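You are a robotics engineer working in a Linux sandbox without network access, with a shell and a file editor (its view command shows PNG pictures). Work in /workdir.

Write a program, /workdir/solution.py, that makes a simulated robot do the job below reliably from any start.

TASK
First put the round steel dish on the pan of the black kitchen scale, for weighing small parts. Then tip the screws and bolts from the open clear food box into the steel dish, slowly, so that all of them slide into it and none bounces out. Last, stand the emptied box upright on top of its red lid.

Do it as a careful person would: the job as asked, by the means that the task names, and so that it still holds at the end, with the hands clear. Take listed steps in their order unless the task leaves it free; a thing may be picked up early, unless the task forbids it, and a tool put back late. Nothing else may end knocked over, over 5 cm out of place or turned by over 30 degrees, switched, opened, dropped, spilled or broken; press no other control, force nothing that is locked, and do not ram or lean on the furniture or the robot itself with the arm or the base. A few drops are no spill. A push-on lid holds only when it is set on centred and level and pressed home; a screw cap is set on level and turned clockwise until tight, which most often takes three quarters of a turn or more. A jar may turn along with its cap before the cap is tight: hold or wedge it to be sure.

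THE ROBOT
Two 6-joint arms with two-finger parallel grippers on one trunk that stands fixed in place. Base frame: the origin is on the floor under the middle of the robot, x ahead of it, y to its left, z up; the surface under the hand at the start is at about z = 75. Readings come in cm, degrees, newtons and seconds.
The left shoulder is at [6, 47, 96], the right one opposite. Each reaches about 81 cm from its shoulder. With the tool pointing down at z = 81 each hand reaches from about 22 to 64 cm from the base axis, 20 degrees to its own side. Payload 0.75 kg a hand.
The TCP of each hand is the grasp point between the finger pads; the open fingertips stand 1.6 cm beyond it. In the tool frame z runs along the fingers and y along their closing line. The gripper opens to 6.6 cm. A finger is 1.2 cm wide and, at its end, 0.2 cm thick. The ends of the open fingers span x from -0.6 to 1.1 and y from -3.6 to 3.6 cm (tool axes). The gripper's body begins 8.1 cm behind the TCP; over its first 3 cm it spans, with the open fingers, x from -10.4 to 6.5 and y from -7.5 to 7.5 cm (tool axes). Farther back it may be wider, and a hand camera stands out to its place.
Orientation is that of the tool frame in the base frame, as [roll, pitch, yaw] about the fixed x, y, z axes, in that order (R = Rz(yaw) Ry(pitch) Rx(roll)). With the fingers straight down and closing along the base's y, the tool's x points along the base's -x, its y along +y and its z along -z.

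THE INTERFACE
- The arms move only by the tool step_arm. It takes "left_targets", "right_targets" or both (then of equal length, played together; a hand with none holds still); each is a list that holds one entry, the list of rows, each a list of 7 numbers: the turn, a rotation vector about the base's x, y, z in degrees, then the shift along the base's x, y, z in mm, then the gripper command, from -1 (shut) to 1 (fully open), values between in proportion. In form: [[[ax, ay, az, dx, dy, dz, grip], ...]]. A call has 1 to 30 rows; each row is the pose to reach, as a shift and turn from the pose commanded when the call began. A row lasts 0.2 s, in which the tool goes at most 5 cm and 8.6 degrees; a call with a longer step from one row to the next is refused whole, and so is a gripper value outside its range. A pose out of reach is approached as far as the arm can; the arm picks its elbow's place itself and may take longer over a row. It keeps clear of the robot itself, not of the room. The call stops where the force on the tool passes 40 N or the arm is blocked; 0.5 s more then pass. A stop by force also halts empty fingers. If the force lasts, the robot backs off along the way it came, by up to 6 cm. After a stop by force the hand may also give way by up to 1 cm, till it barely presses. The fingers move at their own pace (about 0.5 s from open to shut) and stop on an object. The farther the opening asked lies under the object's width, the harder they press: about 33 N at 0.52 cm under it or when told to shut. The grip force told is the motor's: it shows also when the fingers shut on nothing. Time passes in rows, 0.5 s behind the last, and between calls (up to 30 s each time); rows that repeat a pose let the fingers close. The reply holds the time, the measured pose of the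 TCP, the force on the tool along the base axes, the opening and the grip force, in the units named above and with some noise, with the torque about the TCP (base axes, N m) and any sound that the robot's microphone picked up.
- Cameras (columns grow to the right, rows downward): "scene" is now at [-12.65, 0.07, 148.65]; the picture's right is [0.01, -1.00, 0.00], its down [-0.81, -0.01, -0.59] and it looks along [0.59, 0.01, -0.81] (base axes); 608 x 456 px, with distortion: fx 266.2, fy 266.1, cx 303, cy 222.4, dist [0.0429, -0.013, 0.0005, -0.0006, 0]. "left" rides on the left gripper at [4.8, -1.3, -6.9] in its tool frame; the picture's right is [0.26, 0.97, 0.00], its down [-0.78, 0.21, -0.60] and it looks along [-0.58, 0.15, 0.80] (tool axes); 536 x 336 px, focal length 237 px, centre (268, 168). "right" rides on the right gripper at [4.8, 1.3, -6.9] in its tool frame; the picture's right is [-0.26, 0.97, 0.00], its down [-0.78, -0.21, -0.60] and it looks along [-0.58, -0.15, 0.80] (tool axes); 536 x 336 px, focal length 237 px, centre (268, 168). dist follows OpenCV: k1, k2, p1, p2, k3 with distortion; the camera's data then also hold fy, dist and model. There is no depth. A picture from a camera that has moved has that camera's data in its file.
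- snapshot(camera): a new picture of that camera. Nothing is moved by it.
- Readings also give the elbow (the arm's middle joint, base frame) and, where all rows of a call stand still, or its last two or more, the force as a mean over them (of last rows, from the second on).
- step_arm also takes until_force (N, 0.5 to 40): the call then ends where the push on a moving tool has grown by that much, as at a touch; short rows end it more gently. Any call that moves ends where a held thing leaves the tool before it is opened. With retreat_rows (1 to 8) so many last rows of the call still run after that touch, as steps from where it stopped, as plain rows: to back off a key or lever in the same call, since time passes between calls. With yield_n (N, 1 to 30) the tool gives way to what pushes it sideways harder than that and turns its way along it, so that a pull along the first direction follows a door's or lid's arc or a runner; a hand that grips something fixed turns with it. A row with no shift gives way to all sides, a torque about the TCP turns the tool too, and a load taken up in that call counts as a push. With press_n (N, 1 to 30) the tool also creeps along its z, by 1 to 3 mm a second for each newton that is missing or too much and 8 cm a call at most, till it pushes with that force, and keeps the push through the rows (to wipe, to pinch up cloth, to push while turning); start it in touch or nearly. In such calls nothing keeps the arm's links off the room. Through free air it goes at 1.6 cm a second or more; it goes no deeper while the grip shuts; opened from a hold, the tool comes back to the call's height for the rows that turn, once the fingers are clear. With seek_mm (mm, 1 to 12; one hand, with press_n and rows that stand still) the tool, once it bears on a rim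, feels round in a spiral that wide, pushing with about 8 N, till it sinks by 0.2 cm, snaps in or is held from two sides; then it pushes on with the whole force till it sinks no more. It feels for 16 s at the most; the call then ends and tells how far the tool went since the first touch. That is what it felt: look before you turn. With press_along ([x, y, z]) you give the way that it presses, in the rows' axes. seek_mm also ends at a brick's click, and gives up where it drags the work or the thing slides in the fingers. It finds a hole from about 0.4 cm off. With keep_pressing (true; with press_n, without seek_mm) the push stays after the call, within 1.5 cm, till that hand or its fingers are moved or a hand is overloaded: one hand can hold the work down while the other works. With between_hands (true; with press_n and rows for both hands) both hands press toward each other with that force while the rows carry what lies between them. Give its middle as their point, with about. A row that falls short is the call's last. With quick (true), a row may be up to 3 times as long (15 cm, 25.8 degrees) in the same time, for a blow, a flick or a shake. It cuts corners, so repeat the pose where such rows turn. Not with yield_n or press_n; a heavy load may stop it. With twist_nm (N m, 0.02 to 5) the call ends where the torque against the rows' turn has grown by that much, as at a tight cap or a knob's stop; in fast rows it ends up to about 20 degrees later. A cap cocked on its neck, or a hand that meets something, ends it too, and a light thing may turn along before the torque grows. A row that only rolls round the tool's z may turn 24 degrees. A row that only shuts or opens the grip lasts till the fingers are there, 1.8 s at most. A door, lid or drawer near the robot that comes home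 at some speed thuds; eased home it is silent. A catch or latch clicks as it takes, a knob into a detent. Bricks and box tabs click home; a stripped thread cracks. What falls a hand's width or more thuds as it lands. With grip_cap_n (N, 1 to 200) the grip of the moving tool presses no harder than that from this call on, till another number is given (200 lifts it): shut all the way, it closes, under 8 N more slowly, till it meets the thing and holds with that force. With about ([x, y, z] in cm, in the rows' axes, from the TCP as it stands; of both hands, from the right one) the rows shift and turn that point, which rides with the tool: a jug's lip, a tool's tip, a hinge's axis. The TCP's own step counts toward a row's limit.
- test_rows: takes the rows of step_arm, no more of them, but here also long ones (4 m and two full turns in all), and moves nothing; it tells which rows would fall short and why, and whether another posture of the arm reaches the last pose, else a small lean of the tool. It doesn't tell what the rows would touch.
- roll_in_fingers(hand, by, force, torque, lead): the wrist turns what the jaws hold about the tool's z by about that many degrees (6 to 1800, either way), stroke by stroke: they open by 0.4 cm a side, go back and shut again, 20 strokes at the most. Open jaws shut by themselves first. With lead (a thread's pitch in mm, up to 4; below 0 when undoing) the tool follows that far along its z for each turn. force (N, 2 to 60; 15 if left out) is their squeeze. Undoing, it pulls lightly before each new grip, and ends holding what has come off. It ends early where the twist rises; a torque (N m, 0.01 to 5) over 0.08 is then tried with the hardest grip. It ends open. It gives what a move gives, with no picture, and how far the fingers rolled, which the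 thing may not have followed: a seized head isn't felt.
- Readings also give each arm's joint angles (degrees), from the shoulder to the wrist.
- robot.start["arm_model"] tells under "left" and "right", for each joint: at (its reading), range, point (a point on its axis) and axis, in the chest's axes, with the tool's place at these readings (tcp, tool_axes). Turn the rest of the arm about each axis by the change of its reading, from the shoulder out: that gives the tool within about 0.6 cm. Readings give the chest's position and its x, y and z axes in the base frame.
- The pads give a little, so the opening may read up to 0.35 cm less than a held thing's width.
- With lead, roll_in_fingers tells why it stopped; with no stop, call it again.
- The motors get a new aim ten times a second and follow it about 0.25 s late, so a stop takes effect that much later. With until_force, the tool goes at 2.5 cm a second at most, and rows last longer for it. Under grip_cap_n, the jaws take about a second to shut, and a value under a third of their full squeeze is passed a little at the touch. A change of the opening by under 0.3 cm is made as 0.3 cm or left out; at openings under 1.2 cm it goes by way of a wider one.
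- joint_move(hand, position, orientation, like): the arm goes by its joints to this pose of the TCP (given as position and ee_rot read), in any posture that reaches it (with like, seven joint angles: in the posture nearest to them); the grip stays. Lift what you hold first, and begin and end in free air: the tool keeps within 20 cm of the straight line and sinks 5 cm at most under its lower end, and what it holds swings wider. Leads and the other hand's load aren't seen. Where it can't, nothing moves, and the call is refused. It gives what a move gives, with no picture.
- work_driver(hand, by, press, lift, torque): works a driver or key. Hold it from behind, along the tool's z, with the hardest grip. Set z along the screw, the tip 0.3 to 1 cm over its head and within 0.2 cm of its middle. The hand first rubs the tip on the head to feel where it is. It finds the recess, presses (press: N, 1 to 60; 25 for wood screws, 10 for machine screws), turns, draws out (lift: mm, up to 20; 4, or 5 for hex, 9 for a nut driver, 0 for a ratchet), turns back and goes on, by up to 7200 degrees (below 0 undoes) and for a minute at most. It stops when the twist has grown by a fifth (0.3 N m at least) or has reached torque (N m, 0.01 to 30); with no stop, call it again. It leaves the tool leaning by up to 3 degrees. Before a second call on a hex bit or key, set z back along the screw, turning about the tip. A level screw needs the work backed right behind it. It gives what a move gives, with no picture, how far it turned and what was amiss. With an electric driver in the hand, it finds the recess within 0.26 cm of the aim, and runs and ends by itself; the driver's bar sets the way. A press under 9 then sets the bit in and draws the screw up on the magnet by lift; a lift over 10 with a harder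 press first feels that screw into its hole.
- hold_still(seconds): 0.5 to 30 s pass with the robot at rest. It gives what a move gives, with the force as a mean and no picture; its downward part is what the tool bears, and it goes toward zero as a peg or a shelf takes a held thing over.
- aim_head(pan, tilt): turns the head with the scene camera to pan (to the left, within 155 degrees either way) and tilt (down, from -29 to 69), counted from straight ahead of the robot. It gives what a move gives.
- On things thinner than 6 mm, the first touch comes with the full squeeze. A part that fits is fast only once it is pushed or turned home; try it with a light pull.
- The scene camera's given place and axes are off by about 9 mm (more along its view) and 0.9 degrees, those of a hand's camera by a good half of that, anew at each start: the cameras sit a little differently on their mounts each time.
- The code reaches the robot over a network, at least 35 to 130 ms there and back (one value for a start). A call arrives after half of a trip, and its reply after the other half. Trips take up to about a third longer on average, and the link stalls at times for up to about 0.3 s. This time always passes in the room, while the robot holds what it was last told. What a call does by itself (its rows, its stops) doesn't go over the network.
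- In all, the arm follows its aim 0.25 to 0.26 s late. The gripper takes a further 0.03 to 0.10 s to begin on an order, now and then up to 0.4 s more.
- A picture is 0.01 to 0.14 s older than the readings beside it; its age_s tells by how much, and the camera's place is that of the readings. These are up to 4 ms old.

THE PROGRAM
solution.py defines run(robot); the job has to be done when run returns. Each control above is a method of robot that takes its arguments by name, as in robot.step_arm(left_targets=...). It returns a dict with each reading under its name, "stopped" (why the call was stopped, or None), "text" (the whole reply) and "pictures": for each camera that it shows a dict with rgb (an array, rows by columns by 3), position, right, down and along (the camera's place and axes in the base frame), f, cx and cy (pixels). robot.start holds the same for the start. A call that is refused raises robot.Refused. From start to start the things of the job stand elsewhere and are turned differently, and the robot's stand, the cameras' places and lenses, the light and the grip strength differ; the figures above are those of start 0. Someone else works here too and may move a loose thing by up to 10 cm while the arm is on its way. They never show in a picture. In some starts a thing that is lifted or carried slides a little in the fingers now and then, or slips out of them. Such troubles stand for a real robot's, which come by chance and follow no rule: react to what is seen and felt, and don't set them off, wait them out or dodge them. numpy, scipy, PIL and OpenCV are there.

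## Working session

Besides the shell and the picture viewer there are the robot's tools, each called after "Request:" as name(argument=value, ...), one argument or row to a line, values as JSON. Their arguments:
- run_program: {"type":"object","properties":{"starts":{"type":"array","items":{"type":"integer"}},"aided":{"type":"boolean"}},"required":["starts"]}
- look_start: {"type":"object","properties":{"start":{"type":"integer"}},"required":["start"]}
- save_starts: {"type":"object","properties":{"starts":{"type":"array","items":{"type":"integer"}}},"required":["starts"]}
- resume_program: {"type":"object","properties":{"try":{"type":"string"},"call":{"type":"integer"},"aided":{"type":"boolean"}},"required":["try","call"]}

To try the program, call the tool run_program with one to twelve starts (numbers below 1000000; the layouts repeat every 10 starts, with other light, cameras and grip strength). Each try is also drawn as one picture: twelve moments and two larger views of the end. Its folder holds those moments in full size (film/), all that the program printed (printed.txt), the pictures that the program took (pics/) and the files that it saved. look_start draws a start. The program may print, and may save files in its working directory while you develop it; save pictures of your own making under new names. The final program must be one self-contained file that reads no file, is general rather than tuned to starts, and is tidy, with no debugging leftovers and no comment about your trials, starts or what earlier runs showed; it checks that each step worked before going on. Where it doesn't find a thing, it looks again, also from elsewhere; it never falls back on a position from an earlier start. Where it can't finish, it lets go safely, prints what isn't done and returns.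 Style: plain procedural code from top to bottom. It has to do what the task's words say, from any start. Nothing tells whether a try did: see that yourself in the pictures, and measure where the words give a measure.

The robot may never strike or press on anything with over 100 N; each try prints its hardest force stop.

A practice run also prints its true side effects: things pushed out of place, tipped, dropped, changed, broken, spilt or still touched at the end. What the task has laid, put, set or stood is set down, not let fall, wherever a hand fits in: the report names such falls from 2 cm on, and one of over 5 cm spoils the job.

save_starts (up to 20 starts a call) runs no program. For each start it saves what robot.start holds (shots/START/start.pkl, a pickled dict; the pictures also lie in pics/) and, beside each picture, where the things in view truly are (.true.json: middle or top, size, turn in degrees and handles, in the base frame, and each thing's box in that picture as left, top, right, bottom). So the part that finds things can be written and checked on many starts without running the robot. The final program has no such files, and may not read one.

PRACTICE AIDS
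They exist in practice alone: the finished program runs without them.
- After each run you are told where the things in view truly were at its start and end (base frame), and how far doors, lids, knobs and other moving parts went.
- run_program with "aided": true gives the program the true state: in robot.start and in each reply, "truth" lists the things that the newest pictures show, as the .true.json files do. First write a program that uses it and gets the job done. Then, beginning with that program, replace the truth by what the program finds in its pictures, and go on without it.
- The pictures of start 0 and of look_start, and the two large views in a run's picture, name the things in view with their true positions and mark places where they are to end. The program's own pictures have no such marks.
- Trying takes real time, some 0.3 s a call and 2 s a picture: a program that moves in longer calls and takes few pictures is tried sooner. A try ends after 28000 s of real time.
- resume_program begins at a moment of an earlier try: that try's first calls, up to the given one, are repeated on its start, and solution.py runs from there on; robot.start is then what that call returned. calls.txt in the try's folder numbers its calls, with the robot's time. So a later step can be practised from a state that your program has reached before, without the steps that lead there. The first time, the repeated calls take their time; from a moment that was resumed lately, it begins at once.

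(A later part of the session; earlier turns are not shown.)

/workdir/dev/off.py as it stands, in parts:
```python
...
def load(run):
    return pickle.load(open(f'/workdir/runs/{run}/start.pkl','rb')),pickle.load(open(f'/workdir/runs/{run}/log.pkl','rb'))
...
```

```bash
cd /workdir; cat dev/off.py dev/rep.py dev/t9.py dev/t11.py dev/showlog.py dev/kin.py
```

```text
import sys,pickle,time,cv2,numpy as np
sys.path.insert(0,'/workdir/dev')
import see
from see import *
from mont import mont
np.set_printoptions(precision=2,suppress=True,linewidth=170)
NAME={'scale':'kitchen scale','lid':'lid','dish':'steel parts dish','box':'food box'}
def load(run):
    return pickle.load(open(f'/workdir/runs/{run}/start.pkl','rb')),pickle.load(open(f'/workdir/runs/{run}/log.pkl','rb'))
def truth(e,name):
    t=e['truth']['things'] if isinstance(e['truth'],dict) else e['truth']
    t=[x for x in t if x['name']==NAME.get(name,name)]
    return t[0] if t else None
HALF={'scale':.9,'lid':0,'dish':2.1,'box':3.05}
def centre(w,name): return (thing_pose(w,name)@[0,0,HALF[name],1])[:3]
def true_pose(e,name):
    t=truth(e,name)
    if name=='scale' and t is None: t=dict(centre=np.array(truth(e,'kitchen scale pan')['top'])-[1.8,0,.9],yaw=-90)
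    yaw={'scale':t['yaw']+90,'dish':0}.get(name,t['yaw'])
    return twist([*np.array(t['centre'])-[0,0,HALF[name]],0,0,yaw])
def overlay(w,view,names,s=1,x=None):
    im=view['rgb'][...,::-1].copy()
    if s!=1: im=cv2.resize(im,None,fx=s,fy=s,interpolation=cv2.INTER_CUBIC)
    for name in names:
        _,uv,_,_,shown=outline(view,name,relative(w,view,name,w['x'] if x is None else x),120)
        shown=shown>0
        for k,u in zip(np.nonzero(shown)[0],uv[shown]):
            cv2.circle(im,tuple(np.rint(((u+.5)*s-.5)*16).astype(int)),12,[(0,255,0),(255,0,255),(0,0,255),(255,255,0),(255,0,0)][k//120],-1,cv2.LINE_AA,4)
    return im
def observe(w,e,names,**kw):
    w['reading']=e['r']; view=make_view(w,e['cam'],e['pic'])
    x=search(w,view,names,**kw); w['x'],w['P'],q=refine(w,view,names,x)
    return view,q
from off import *
REST={'scale':(0,.02,.1),'lid':(1.3,.2,2.5),'dish':(0,.02,.1),'box':(0,.02,.1)}
AREA={'scale':(-25,35),'lid':(-5,55),'dish':(-50,15),'box':(0,55)}
def survey(w,view,name):
    z,sz,st=REST[name]
    g=np.array(np.meshgrid(np.arange(15,68,1.),np.arange(*AREA[name],1.),[TABLE+z],[0],[0],[0] if name=='dish' else np.arange(-90,90,15))).reshape(6,-1).T
    C=inv(camera_pose(w,view))
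    sc=np.concatenate([support(view,name,C@twist(c),0,24) for c in np.array_split(g,10)])
    put(w,name,twist(g[sc.argmax()]),[2,2,sz,st,st,10 if name!='dish' else 1e-3])
    return fit(w,view,[name])
def fit(w,view,names,count=3000):
    x=search(w,view,names,count); w['x'],w['P'],q=refine(w,view,names,x); return q
def slide(name,a,b): return [a,a,1e-3,1e-3,1e-3,b if name!='dish' else 1e-3]
def replay(run,verbose=True,pics=None,cams=('right','scene')):
    st,L=load(run); w=new_world(st); out=[]; ims=[]; held=None
    for i,e in enumerate(L):
        tag,cam=e['tag'],e['cam']; w['reading']=e['r']; names=None
        new=tag!=L[i-1]['tag']
        if tag=='survey':
            view=make_view(w,cam,e['pic']); q={}
            for n in ('scale','lid','dish','box'): q.update(survey(w,view,n)); hide(w,view,n)
            names=list(q)
        else:
            if tag.startswith('cal'): names=['scale','lid','dish','box']
            elif tag in('dishlook','dishnear') and cam=='right':
                t=true_pose(e,'dish')
                if np.linalg.norm((t-thing_pose(w,'dish'))[:2,3])>3 or w['things']['dish'][0]: put(w,'dish',t,[1,1,.02,.1,.1,1e-3])
                loosen(w,'dish',slide('dish',1.5,0)); names=['dish']
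            elif tag in('dishshut','dishup','dishover','dishdown'):
                if tag=='dishshut' and new: put(w,'dish',thing_pose(w,'dish'),[1,.6,.4,5,5,12],'right')
                elif new: loosen(w,'dish',[.3,.1,.3,3,3,3])
                names=['dish']
                if cam!='scene': continue
            elif tag in ('dishleft','watch'):
                if tag=='dishleft' and new: put(w,'dish',pose([*thing_pose(w,'dish')[:2,3],76.8]),[1,1,.03,.1,.1,1e-3])
                names=['dish','scale']
            elif tag in('boxlook','boxnear') and cam=='left':
                loosen(w,'box',slide('box',1.5,6)); names=['box']
            elif tag in('boxshut','boxup','full','empty','lidover','liddown') or tag.startswith('pour'):
                if tag=='boxshut' and new: put(w,'box',thing_pose(w,'box'),[.4,.7,.3,4,3,4],'left')
                elif new: loosen(w,'box',[.4,.03,.4,.5,3,.5])
                names=['box']
                if cam not in cams: continue
            elif tag=='end':
                if new: put(w,'box',last,[.6,.6,.4,4,4,4]); loosen(w,'lid',[.3,.3,.2,2,2,2])
                names=['box','lid']
            if not names: continue
            view=make_view(w,cam,e['pic']); q=fit(w,view,names)
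        last=thing_pose(w,'box')
        s=f'{tag:10s}{cam:6s}'
        for n in names:
            t=truth(e,n); err=centre(w,n)-t['centre'] if t else np.full(3,np.nan)
            T=thing_pose(w,n); tl=np.degrees(np.arccos(T[2,2]))-t['tilt'] if t and 'tilt' in t else np.nan
            s+=f" {n} {err.round(1)} t{tl:.0f} q{q[n][0]:.2f},{q[n][1]:.1f},{q[n][2]:.2f}"
            out.append((run,tag,cam,n,err,tl,q[n]))
        if verbose: print(s)
        if pics and (tag,cam) in pics: ims.append(overlay(w,view,names))
    if ims: mont(ims,'/workdir/m.png',3)
    return out,w
def table(outs):
    keys=[]
    for o in outs:
        if o[1:4] not in keys: keys.append(o[1:4])
    for k in keys:
        r=[o for o in outs if o[1:4]==k]
        if k[0].startswith('cal') and k[:2]!=('cal','scene'): 
            if k[2]!='scale': continue
        print(f"{k[0]:10s} {k[1]:5s} {k[2]:5s} err",' '.join(f"{np.linalg.norm(o[4]):.1f}" for o in r),' tilt',' '.join(f"{o[5]:.0f}" for o in r),' q',' '.join(f"{o[6][2]*100:.0f}" for o in r))
def job(r): return replay(r,False)[0]
if __name__=='__main__':
    from multiprocessing import Pool
    cv2.setNumThreads(1)
    with Pool(2) as p: outs=sum(p.map(job,sys.argv[1:]),[])
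    pickle.dump(outs,open('/tmp/outs.pkl','wb')); table(outs)
from rep import *
import copy
from lib import rot,down
GRIP=pose([-2.5,-4,4.8],(rot('x',10)*down(0,25)).as_matrix())
def gripped(w,L):
    e=[e for e in L if e['tag']=='boxshut'][0]; w['reading']=e['r']
    H=hand_pose(w,'left'); d=untwist(inv(H)@thing_pose(w,'box')@GRIP)*[1,0,1,0,1,0]
    put(w,'box',H@twist(d)@inv(GRIP),[.8,.1,.8,1,3,1],'left'); return d
def prep(view,bg,mode):
    if mode>=1:
        grey=view['rgb'].mean(2).astype(np.float32); dark=cv2.GaussianBlur(grey,(0,0),.8)<.35*np.percentile(grey,70)
        if mode>=2 and bg is not None:
            g0=bg['rgb'].mean(2).astype(np.float32); dark&=cv2.GaussianBlur(g0,(0,0),.8)>.35*np.percentile(g0,70)
        m=cv2.dilate(np.uint8(dark),np.ones((7,7),np.uint8))>0
        view['free']=view['free']&~m
    if mode>=2 and bg is not None:
        view['edges']=[a-np.maximum(b,0) for a,b in zip(view['edges'],bg['edges'])]
def job(run):
    st,L=load(run); w0=pickle.load(open(f'/tmp/w_{run}.pkl','rb')); gripped(w0,L); out={}
    off=centre(w0,'scale')-true_pose(L[0],'scale')[:3,3]-[0,0,.9]
    bgs={}
    for e in L:
        if (e['tag'],e['cam']) in(('watch','scene'),('watch2','right')): w0['reading']=e['r']; bgs[e['cam']]=make_view(w0,e['cam'],e['pic'])
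    for e in L:
        if e['tag'] in TAGS and e['cam']!='left':
            w0['reading']=e['r']; v0=make_view(w0,e['cam'],e['pic']); t=truth(e,'box')
            out[e['tag'],'none',0]=(np.linalg.norm(centre(w0,'box')-off-t['centre']),0)
            for mode in (0,1,2):
                w=copy.deepcopy(w0); v=dict(v0); prep(v,bgs[e['cam']] if e['tag'].startswith('pour') or (e['cam']=='scene' and e['tag']=='lidover') else None,mode)
                q=fit(w,v,['box'],1500)
                out[e['tag'],e['cam'],mode]=(np.linalg.norm(centre(w,'box')-off-t['centre']),q['box'][2])
    return out
TAGS=('full','pour61high','pour61','pour81','pour101','empty','lidover')
if __name__=='__main__':
    from multiprocessing import Pool
    cv2.setNumThreads(1)
    with Pool(2) as p: outs=p.map(job,sys.argv[1:])
    for t in TAGS:
        print(t,'none',' '.join(f"{o[t,'none',0][0]:.1f}" for o in outs))
        for c in ('scene','right'): print('   ',c,' | '.join(' '.join(f"{o[t,c,m][0]:.1f}" for o in outs) for m in (0,1,2)),' q',' '.join(f"{o[t,c,2][1]*100:.0f}" for o in outs))
from t9 import *
from kin import ik,home
def specks(w,v):
    T=relative(w,v,'box',w['x']); core,out=stations('box',40)
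    uv=project(v,T,np.vstack([core+1.5*out+[0,0,.3],core+1.5*out+[0,0,.8]]))
    blue=cv2.GaussianBlur(v['rgb'][...,2].astype(np.float32),(0,0),1)
    closed=cv2.morphologyEx(blue,cv2.MORPH_CLOSE,np.ones((9,9),np.uint8))
    m=np.zeros(blue.shape,np.uint8); cv2.fillConvexPoly(m,cv2.convexHull(np.rint(uv).astype(np.int32)),1)
    med=np.median(blue[m>0]); around=np.minimum(closed,cv2.medianBlur(blue.astype(np.uint8),15))
    grip=project(v,inv(camera_pose(w,v))@hand_pose(w,'left'),np.array([[0,0,1.6],[0,0,-8]]))
    cv2.line(m,*[tuple(np.rint(p).astype(int)) for p in grip],0,int(3*v['f']/np.linalg.norm(T[:3,3])))
    d=(1-blue/around)[m>0]
    return [int((d>t).sum()) for t in (.1,.15,.2,.25)]
for run in sys.argv[1:]:
    st,L=load(run); w0=pickle.load(open(f'/tmp/w_{run}.pkl','rb')); gripped(w0,L); o=[]
    for e in L:
        if e['cam']=='right' and e['tag'] in('full','empty'):
            w=copy.deepcopy(w0); w['reading']=e['r']; v=make_view(w,'right',e['pic']); prep(v,None,1); fit(w,v,['box']); o.append(specks(w,v))
    print(run,o)
S=np.array([6,-47,96])
for ray in ([-.42,-.11,.9],[-.58,-.15,.8]):
  for t,d in (([38,20,82],28),([33,30,82],28),([57,20,80],32),([52,30,80],32)):
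    t=np.array(t); yaw=np.degrees(np.arctan2(*(t-S)[1::-1]))+10
    for pitch in range(0,60,5):
        R=down(yaw,pitch); p=t-R.apply(np.array([4.8,1.3,-6.9])+d*np.array(ray))
        if np.linalg.norm(p-R.apply([0,0,20])-S)<57: break
    print(ray,t,'pitch',pitch,'tcp',p,'elev',np.degrees(np.arcsin(-R.apply(ray)[2])).round(),ik('right',p,R,home('right'))[0])
import sys,pickle,cv2,numpy as np
sys.path.insert(0,'/workdir/dev')
from mont import mont
def show(run,sel,out,cols=3,scale=1):
    L=pickle.load(open(f'/workdir/runs/{run}/log.pkl','rb'))
    ims=[];lab=[]
    for i,e in enumerate(L):
        if sel(e): ims.append(e['pic']['rgb'][...,::-1].copy()); lab.append(f"{i} {e['tag']} {e['cam']}")
    mont(ims,out,cols,scale,lab)
if __name__=='__main__':
    run,cam=sys.argv[1:3]; tags=sys.argv[3:]
    show(run,lambda e:e['cam']==cam and (not tags or e['tag'] in tags),'/workdir/m.png')
import numpy as np, pickle
from scipy.spatial.transform import Rotation as Rot
AM=pickle.load(open('/workdir/shots/0/start.pkl','rb'))['arm_model']
IDX=[0,1,3,4,5,6]
def fk(h,q,jac=False):
    m=AM[h]; R=np.eye(3); t=np.zeros(3); A=[];P=[]
    for i,qi in zip(IDX,q):
        a=np.array(m['axis'][i]); a/=np.linalg.norm(a); p=np.array(m['point'][i])
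        A.append(R@a); P.append(R@p+t+[0,0,96])
        r=Rot.from_rotvec(a*np.radians(qi-m['at'][i])).as_matrix()
        t=t+R@(p-r@p); R=R@r
    p=R@np.array(m['tcp'])+t+[0,0,96]; Rt=R@np.array(m['tool_axes']).T
    if jac:
        J=np.array([np.r_[np.cross(a,p-pp),a] for a,pp in zip(A,P)]).T
        return p,Rt,J,P
    return p,Rt
def ik(h,p,R,q0):
    q=np.array(q0,float); R=R.as_matrix() if hasattr(R,'as_matrix') else R
    W=np.r_[1,1,1,20,20,20]
    for it in range(40):
        pp,RR,J,_=fk(h,q,True)
        e=np.r_[p-pp,Rot.from_matrix(R@RR.T).as_rotvec()]*W
        if np.linalg.norm(e)<.02: break
        J=J*W[:,None]
        dq=np.degrees(J.T@np.linalg.solve(J@J.T+.3*np.eye(6),e)); q+=dq*min(1,15/np.abs(dq).max())
    return q,np.linalg.norm(e)
def home(h): return np.array(AM[h]['at'])[IDX]
```

```bash
cd /workdir; ls runs; ls runs/007_start15; cat runs/007_start15/log.txt | cut -c1-230 | head -120; python3 -c "
import pickle
s=pickle.load(open('shots/0/start.pkl','rb'))
print(s.keys()); print(s['arm_model']['left']); print({k:(v if k!='rgb' else v.shape) for k,v in s['pictures']['scene'].items()})"
```

```text
002_start0
003_start0
004_start0
005_start1
005_start2
005_start3
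005_start4
005_start5
005_start6
006_start11
006_start7
006_start8
006_start9
007_start10
007_start12
007_start13
007_start14
007_start15
007_start16
calls.txt
film
film.png
log.pkl
log.txt
pics
printed.txt
solution.py
start.pkl
 left t 3.0 pos [ 25.18  39.95 105.58] lag [ 0.18 -0.05  0.58] [-0.6 -0.1 -0.1] F [9.9, -3.9, 5.7] open 6.59 0.1 []
 right t 6.2 pos [ 25.31 -39.92 105.38] lag [0.31 0.08 0.38] [ 0.5 -0.  -0.1] F [10.1, 4.3, 4.1] open 6.59 0.0 []
 left t 11.1 pos [26.87  5.76 93.8 ] lag [-0.24  0.61  0.37] [-0.2 -0.1 -0.7] F [-4.7, 17.5, -2.9] open 6.59 0.0 []
 left t 14.6 pos [34.3  18.72 94.88] lag [-0.15  0.13 -0.6 ] [ 0.6  2.  -0.5] F [6.7, -8.5, -4.0] open 6.59 0.0 []
 left t 18.7 pos [40.71 24.01 93.53] lag [ 0.05 -0.02  0.73] [-0.2 -1.1  0.5] F [2.9, -1.8, 5.7] open 6.59 0.1 []
 left t 21.6 pos [37.42  9.93 98.5 ] lag [-0.25  0.37  0.13] [ 0.6 -0.4  0.2] F [-12.6, 13.0, -5.7] open 6.59 0.0 []
 left t 25.0 pos [ 25.04  39.74 105.51] lag [ 0.04 -0.26  0.51] [-0.9 -0.2  0.1] F [9.3, -5.3, 5.9] open 6.59 0.0 []
 right t 28.2 pos [ 31.09 -11.72  97.45] lag [-0.36 -0.69  0.44] [ 0.1  1.4 -0.1] F [-7.3, -10.8, -1.0] open 6.59 0.1 []
 right t 31.5 pos [ 36.03 -17.98  93.86] lag [-0.12  0.05  0.74] [ 0.5 -0.7 -0.1] F [1.8, 0.5, 5.8] open 6.59 0.0 []
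 right t 33.6 pos [26.74 -7.87 96.88] lag [-0.11 -0.38  0.27] [ 0.8 -0.1 -0.2] F [-5.9, -12.5, -3.3] open 6.59 0.0 []
 right t 37.0 pos [ 27.07 -27.8   88.97] lag [-0.3  -0.14  0.39] [ 0.5 -0.  -0.2] F [1.1, -0.8, -0.6] open 6.59 0.1 []
 right t 39.1 pos [ 32.28 -29.35  83.31] lag [-0.45 -0.25  0.69] [ 0.9  0.1 -0.1] F [-8.0, -5.0, 4.5] open 6.59 0.0 []
 right t 41.7 pos [ 31.72 -27.45  78.55] lag [-0.51 -0.32  0.67] [ 1.  -0.  -0.4] F [-7.4, -4.5, 5.8] open 6.59 0.1 []
   TRUE steel parts dish ([32.2, -20.5, 77.1], -62.0, 0, [75.0, 79.2])
grip right t 43.6 pos [ 31.78 -27.38  78.37] lag [-0.45 -0.25  0.49] [ 0.6 -0.1 -0.1] F [-1.9, -2.3, 3.2] open 0.22 33.0 []
   TRUE steel parts dish ([31.1, -20.3, 77.5], -53.0, 4, [74.6, 80.3])
 right t 45.8 pos [ 31.46 -27.62  83.54] lag [-0.77 -0.49 -0.64] [-0.3  1.5 -0.3] F [0.3, 1.6, -14.8] open 0.22 32.5 []
   TRUE steel parts dish ([30.8, -20.2, 81.8], -53.0, 3, [79.2, 84.3])
 right t 49.5 pos [37.46 -3.3  83.37] lag [-0.5  -0.59 -0.17] [-0.2  0.1 -0.2] F [-13.0, -11.9, -1.2] open 0.22 32.8 []
   TRUE steel parts dish ([36.8, 4.1, 81.7], -53.0, 4, [78.9, 84.5])
 right t 50.5 pos [37.57 -3.14 81.56] lag [-0.39 -0.33  0.22] [0.2 0.  0. ] F [1.5, 2.5, 2.6] open 0.22 32.8 []
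   TRUE steel parts dish ([36.9, 4.2, 79.9], -52.0, 5, [77.0, 82.7])
STOP stopped in row 7 (right hand): the force on the tool changed by as much as was asked; the commanded pose now lies on the row's line, as far along as the tool got
 right t 52.4 pos [37.66 -3.12 80.87] lag [0. 0. 0.] [0. 0. 0.] F [1.0, 2.1, -1.6] open 0.22 33.4 ["stopped in row 7 (right hand): the force on the tool changed by as much as was asked; the commanded pose now lies on the row's lin
   TRUE steel parts dish ([37.0, 4.3, 79.3], -52.0, 5, [76.3, 82.3])
grip right t 54.3 pos [37.59 -3.19 80.82] lag [-0.07 -0.07 -0.05] [-0.2  0.3 -0.3] F [2.9, 3.2, -0.7] open 2.33 0.1 []
   TRUE steel parts dish ([37.1, 4.5, 78.9], -52.0, 0, [76.8, 81.0])
 right t 55.7 pos [37.58 -6.03 87.05] lag [-0.08  0.22 -1.18] [-0.8  0.8 -0.2] F [11.1, 12.6, -5.6] open 2.33 0.1 []
   TRUE steel parts dish ([37.1, 4.5, 78.9], -52.0, 0, [76.8, 81.0])
grip right t 57.5 pos [37.6  -6.11 87.01] lag [-0.06  0.14 -1.22] [-0.9  0.8 -0.1] F [1.0, -0.9, -0.7] open 6.55 0.1 []
 right t 62.1 pos [ 41.06 -11.36  91.48] lag [-0.04  0.14  0.58] [ 0.1  1.8 -0.2] F [-14.9, -9.4, -2.8] open 6.55 0.1 []
 left t 65.9 pos [22.16 20.4  88.46] lag [-0.34  0.45  0.28] [0.2 0.2 0.1] F [-3.4, 12.5, 1.2] open 6.59 0.0 []
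 left t 68.0 pos [28.4  18.19 84.23] lag [-0.47  0.46  0.19] [ 0.3 -0.  -0.1] F [-7.2, 12.1, 2.4] open 6.59 0.0 []
 left t 70.6 pos [30.36 19.19 79.64] lag [-0.34  0.03  0.6 ] [-0.3 -0.5 -0.4] F [-3.1, 1.6, 5.7] open 6.59 0.0 []
   TRUE food box ([33.0, 23.0, 78.0], 0.0, 0, [75.0, 81.1])
grip left t 72.5 pos [30.4  19.31 79.48] lag [-0.3   0.15  0.44] [ 0.2 -0.1 -0.7] F [-1.4, 4.8, 3.8] open 0.3 33.2 []
   TRUE food box ([33.0, 23.1, 78.1], 1.0, 1, [75.0, 81.2])
   INHAND [-1.5  3.5  3. ]
 left t 74.3 pos [30.  19.9 83.1] lag [-0.7   0.74 -0.94] [ 1.5  0.9 -0.2] F [-2.4, 3.0, -11.1] open 0.3 32.9 []
   TRUE food box ([32.5, 23.8, 81.8], 2.0, 1, [78.6, 84.9])
   INHAND [-1.4  3.5  2.9]
 left t 80.5 pos [28.95 27.8  84.33] lag [-0.9   0.34 -0.28] [ 0.5  2.8 -0.4] F [-3.6, 1.8, -4.7] open 0.3 33.1 []
   INHAND [-1.5  3.7  3.1]
 right t 82.9 pos [35.24  7.4  96.31] lag [ 3.41 -9.79 -2.69] [ 1.   1.4 11.4] F [-5.0, -8.2, 0.8] open 6.55 0.0 ['right hand out of reach, approached as far as the arm can: row 9 (row 9: the arm is stretched; short by 1.3 cm and 
 right t 86.5 pos [ 44.43 -21.22  87.72] lag [ 3.33 -9.72 -3.18] [ 0.5  2.7 11. ] F [12.6, 7.0, -2.8] open 6.55 0.1 []
 left t 87.5 pos [29.16 27.82 88.87] lag [-0.69  0.36 -0.74] [0.6 2.6 0.1] F [-1.4, 0.0, -11.7] open 0.3 33.0 []
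 left t 93.5 pos [27.29 15.02 90.98] lag [-0.26  0.41  0.22] [-0.1 -0.3 -0.3] F [-5.9, 15.0, -2.8] open 0.3 33.5 []
   TRUE food box ([28.7, 19.3, 89.2], 16.0, 5, [85.4, 93.0])
   INHAND [-1.3  3.6  2.9]
 left t 99.9 pos [32.68  0.64 96.19] lag [-0.22 -0.07 -0.89] [1.2 0.5 0.5] F [9.0, -10.8, 1.4] open 0.22 33.2 []
   TRUE food box ([32.7, 2.7, 92.1], -2.0, 59, [82.7, 101.4])
   INHAND [-1.7  3.7  2.1]
down 3 [-0.3 -0.1 -1.2]
down 1.5 [ 0.  -0.1 -0.1]
down 0.5 [-0.2 -0.1 -0.2]
 left t 106.5 pos [32.52  0.41 90.67] lag [-0.38 -0.06  0.03] [ 0.2 -0.1  0.3] F [4.7, -5.1, 3.8] open 0.22 33.1 []
65 61 err [0.4 0.  0.6] 0.22 0   SCREWS [('nylon', [35.1, 1.2, 81.0]), ('nylon', [31.8, 2.4, 82.2])]
 left t 107.9 pos [33.41  1.1  91.02] lag [-0.13 -0.07 -0.02] [ 0.4 -0.2  0.8] F [4.2, -5.4, 2.6] open 0.22 33.1 []
69 65 err [-0.1  0.   0.2] 0.22 0   SCREWS [('nylon', [35.6, 1.4, 81.2]), ('nylon', [32.3, 2.6, 82.5])]
 left t 109.3 pos [33.71  1.79 91.16] lag [-0.15 -0.09 -0.  ] [ 0.5 -0.1  0.7] F [4.1, -5.4, 2.7] open 0.22 33.2 []
73 69 err [-0.1  0.   0.2] 0.22 0   SCREWS [('nylon', [35.6, 1.5, 81.2]), ('nylon', [32.4, 2.8, 82.5])]
 left t 110.7 pos [34.02  2.59 91.39] lag [-0.19 -0.02  0.1 ] [ 0.3 -0.3  0.7] F [2.5, -2.4, 3.9] open 0.22 33.0 []
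77 73 err [-0. -0. -0.] 0.22 0   SCREWS [('nylon', [35.6, 1.6, 81.4]), ('nylon', [32.4, 3.0, 82.8])]
 left t 112.0 pos [34.43  3.19 91.84] lag [-0.15 -0.09  0.28] [ 0.3 -0.3  0.6] F [2.8, -2.2, 4.5] open 0.22 33.0 []
81 77 err [-0.   0.1 -0.1] 0.22 0   SCREWS [('steel', [34.8, 2.0, 81.9]), ('nylon', [35.6, 1.6, 81.9]), ('nylon', [32.5, 3.1, 83.3])]
 left t 113.7 pos [34.81  3.98 91.98] lag [-0.18 -0.06  0.27] [ 0.3 -0.4  0.6] F [1.8, -3.7, 4.6] open 0.22 33.0 []
85 81 err [ 0.  -0.1  0.1] 0.22 0   SCREWS [('steel', [34.8, 2.2, 82.2]), ('nylon', [35.7, 1.8, 82.1]), ('nylon', [32.6, 3.4, 83.5])]
 left t 115.1 pos [35.27  4.59 92.14] lag [-0.16 -0.09  0.22] [ 0.5 -0.2  0.6] F [0.3, -2.4, 4.3] open 0.22 32.7 []
89 85 err [-0.   0.   0.1] 0.22 0   SCREWS [('steel', [35.6, 2.1, 82.1]), ('nylon', [36.2, 2.6, 81.8]), ('nylon', [32.8, 3.7, 83.8])]
 left t 116.5 pos [35.56  5.34 92.3 ] lag [-0.28 -0.06  0.19] [0.7 0.1 0.5] F [-1.2, 0.9, 3.9] open 0.22 32.4 []
93 89 err [ 0.1 -0.   0.2] 0.22 0   SCREWS [('steel', [35.6, 2.2, 82.4]), ('nylon', [36.0, 2.9, 82.0]), ('nylon', [32.8, 4.0, 84.1])]
 left t 117.9 pos [36.12  5.91 92.59] lag [-0.22 -0.16  0.28] [ 0.6 -0.1  0.8] F [4.1, -3.7, 4.8] open 0.22 33.0 []
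97 93 err [-0.   0.1 -0. ] 0.22 0   SCREWS [('steel', [35.8, 2.2, 82.9]), ('nylon', [36.3, 2.8, 82.4]), ('nylon', [38.1, 4.9, 81.8])]
 left t 119.3 pos [36.4   6.67 92.43] lag [-0.32 -0.14  0.15] [ 0.5 -0.1  0.6] F [-1.0, -0.5, 3.2] open 0.22 32.9 []
101 97 err [0.1 0.1 0.2] 0.22 0   SCREWS [('steel', [35.7, 2.4, 82.9])]
 left t 121.0 pos [36.83  7.56 92.44] lag [-0.37 -0.    0.1 ] [0.8 0.4 0.5] F [-5.9, 2.5, 4.1] open 0.22 32.8 []
105 101 err [ 0.1 -0.2  0.2] 0.22 0   SCREWS [('steel', [39.6, 8.9, 78.9])]
 left t 122.4 pos [37.23  8.12 92.42] lag [-0.4   0.03  0.08] [0.9 0.3 0.7] F [-4.5, 1.7, 4.5] open 0.22 32.7 []
109 104 err [-0.2 -0.3  0.3] 0.22 0   SCREWS [('steel', [39.6, 8.9, 78.8])]
 left t 123.8 pos [37.29  8.53 92.28] lag [-0.58 -0.01 -0.09] [1.2 0.7 0.5] F [-11.5, 4.9, 5.3] open 0.22 33.5 []
113 108 err [0.1 0.  0.3] 0.22 0   SCREWS [('steel', [39.6, 8.9, 78.8])]
 left t 125.2 pos [37.76  9.27 92.32] lag [-0.56  0.09 -0.03] [1.  0.9 0.5] F [-13.5, 5.3, 5.8] open 0.22 33.0 []
117 112 err [ 0.2 -0.1  0.1] 0.22 0   SCREWS [('steel', [39.6, 8.9, 78.8])]
 left t 126.7 pos [38.24  9.7  92.09] lag [-0.53 -0.01 -0.01] [1.2 1.1 0.2] F [-12.1, 4.9, 6.0] open 0.22 32.7 []
121 116 err [-0.   0.1  0.1] 0.22 0   SCREWS [('steel', [39.6, 8.9, 78.8]), ('nylon', [38.2, 5.1, 78.5])]
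   INHAND [-2.   3.8  1.9]
 left t 128.2 pos [38.66  9.54 97.52] lag [-0.11 -0.17 -1.58] [1.3 2.2 0.4] F [12.8, -5.8, -9.2] open 0.22 33.1 []
 left t 134.4 pos [27.65 12.39 91.72] lag [-0.14 -0.15 -0.88] [ 1.   0.7 -0.2] F [7.0, -16.2, -3.7] open 0.22 33.1 []
   INHAND [-2.3  3.9  1.6]
   SCREWS [('steel', [39.6, 8.9, 78.8]), ('nylon', [38.2, 5.1, 78.5])]
 left t 141.3 pos [29.14 27.68 84.56] lag [-0.13 -0.11  0.81] [-0.5  0.8 -0.4] F [2.5, -1.4, 6.3] open 0.22 33.0 []
   INHAND [-2.2  3.9  1.9]
 right t 144.6 pos [35.17  7.19 96.33] lag [  3.34 -10.    -2.67] [ 1.2  1.5 11.4] F [-11.7, -20.5, -5.0] open 6.55 0.1 []
 left t 147.9 pos [48.21 27.66 85.39] lag [-0.78  0.26 -0.06] [-0.2  2.2 -0.3] F [-14.3, 4.3, 1.6] open 0.22 32.8 []
   TRUE food box ([52.0, 24.9, 85.2], -89.0, 3, [81.8, 88.7])
   TRUE lid ([52.0, 24.9, 76.3], -90.0, 3, [75.0, 77.7])
   INHAND [-2.1  3.8  1.9]
 right t 148.7 pos [35.48  7.29 96.39] lag [-11.42  -9.24  -3.9 ] [ 1.3  1.2 30.7] F [-4.7, -5.7, 1.4] open 6.55 0.1 ['right hand out of reach, approached as far as the arm can: row 1 (row 1: the arm is stretched; short by 1.6 cm 
 left t 150.0 pos [48.67 27.53 83.05] lag [-0.22  0.13  0.6 ] [-0.4  1.3 -0.2] F [4.2, -0.6, 5.2] open 0.22 32.9 []
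   TRUE food box ([52.5, 24.8, 83.0], -89.0, 4, [79.4, 86.6])
 left t 150.8 pos [48.21 27.61 82.47] lag [-0.18  0.11  0.52] [-0.1  1.2 -0.4] F [5.2, -0.7, 4.6] open 0.22 33.3 []
   TRUE food box ([52.0, 24.8, 82.4], -89.0, 3, [78.8, 86.0])
STOP stopped in row 12 (left hand): the force on the tool changed by as much as was asked; the commanded pose now lies on the row's line, as far along as the tool got
 left t 153.8 pos [48.25 27.51 80.64] lag [0. 0. 0.] [0. 0. 0.] F [-1.1, -0.6, 0.1] open 0.22 33.2 ["stopped in row 12 (left hand): the force on the tool changed by as much as was asked; the commanded pose now lies on the row's li
   TRUE food box ([52.1, 24.7, 80.6], -89.0, 4, [77.0, 84.2])
   TRUE lid ([52.0, 24.9, 76.3], -90.0, 3, [75.0, 77.7])
grip left t 155.7 pos [48.24 27.51 80.65] lag [-0.01  0.    0.01] [ 0.   0.  -0.1] F [-0.4, -0.7, -0.4] open 2.33 0.0 []
   TRUE food box ([52.1, 24.5, 80.1], -89.0, 4, [76.5, 83.7])
   TRUE lid ([52.0, 24.9, 76.3], -90.0, 3, [75.0, 77.7])
 left t 156.8 pos [47.17 30.44 86.02] lag [ 0.07 -0.07 -0.84] [0.1 0.5 0.2] F [15.3, -3.7, -5.7] open 2.33 0.1 []
 left t 158.2 pos [49.24 36.01 89.02] lag [-0.43 -0.17 -1.19] [-0.1  1.7  0.1] F [-2.7, -0.9, -8.6] open 6.59 0.1 []
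   TRUE food box ([52.1, 24.5, 80.1], -89.0, 4, [76.5, 83.7])
   TRUE lid ([52.0, 24.9, 76.3], -90.0, 3, [75.0, 77.7])
   TRUE steel parts dish ([37.1, 4.5, 78.9], -52.0, 0, [76.8, 81.0])
dict_keys(['stopped', 'text', 'time_s', 'left_position', 'left_ee_rot', 'left_wrist_force', 'left_ft_torque', 'left_opening', 'left_grip_force', 'left_joint angles', 'left_elbow', 'right_position', 'right_ee_rot', 'right_wrist_force', 'right_ft_torque', 'right_opening', 'right_grip_force', 'right_joint angles', 'right_elbow', 'chest position', 'chest axes', 'head pan, tilt', 'pictures', 'arm_model'])
{'at': [52.17, 18.44, 0.0, 67.35, 0.01, 94.84, 52.08], 'range': [[-175.0, 175.0], [-104.0, 70.0], [0.0, 0.0], [2.0, 178.0], [-175.0, 175.0], [-105.0, 126.0], [-175.0, 175.0]], 'point': [[6.0, 47.0, -4.8], [6.0, 47.0, 0.0], [6.0, 47.0, 0.0], [15.29, 35.04, 26.58], [27.52, 19.29, 28.04], [33.64, 11.41, 28.78], [33.56, 11.5, 18.3]], 'axis': [[0.0, 0.0, -1.0], [0.7898, 0.6134, 0.0], [0.0, 0.0, 0.0], [0.7898, 0.6134, 0.0], [-0.6117, 0.7877, -0.0734], [0.7898, 0.6134, -0.0002], [0.0069, -0.0086, 0.9999]], 'slides': [False, False, False, False, False, False, False], 'tcp': [33.51, 11.58, 8.81], 'tool_axes': [[-1.0, 0.0006, 0.0062], [0.0007, 1.0, 0.0086], [-0.0062, 0.0086, -0.9999]]}
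{'position': array([-1.2650e+01,  7.0000e-02,  1.4865e+02]), 'right': array([ 0.0088, -1.    ,  0.    ]), 'down': array([-0.8096, -0.0072, -0.5869]), 'along': array([ 0.5868,  0.0052, -0.8097]), 'f': 266.2, 'cx': 303.0, 'cy': 222.4, 'fy': 266.1, 'dist': array([ 0.0429, -0.013 ,  0.0005, -0.0006,  0.    ]), 'model': 'radial', 'age_s': 0.13, 'rgb': (456, 608, 3)}
```

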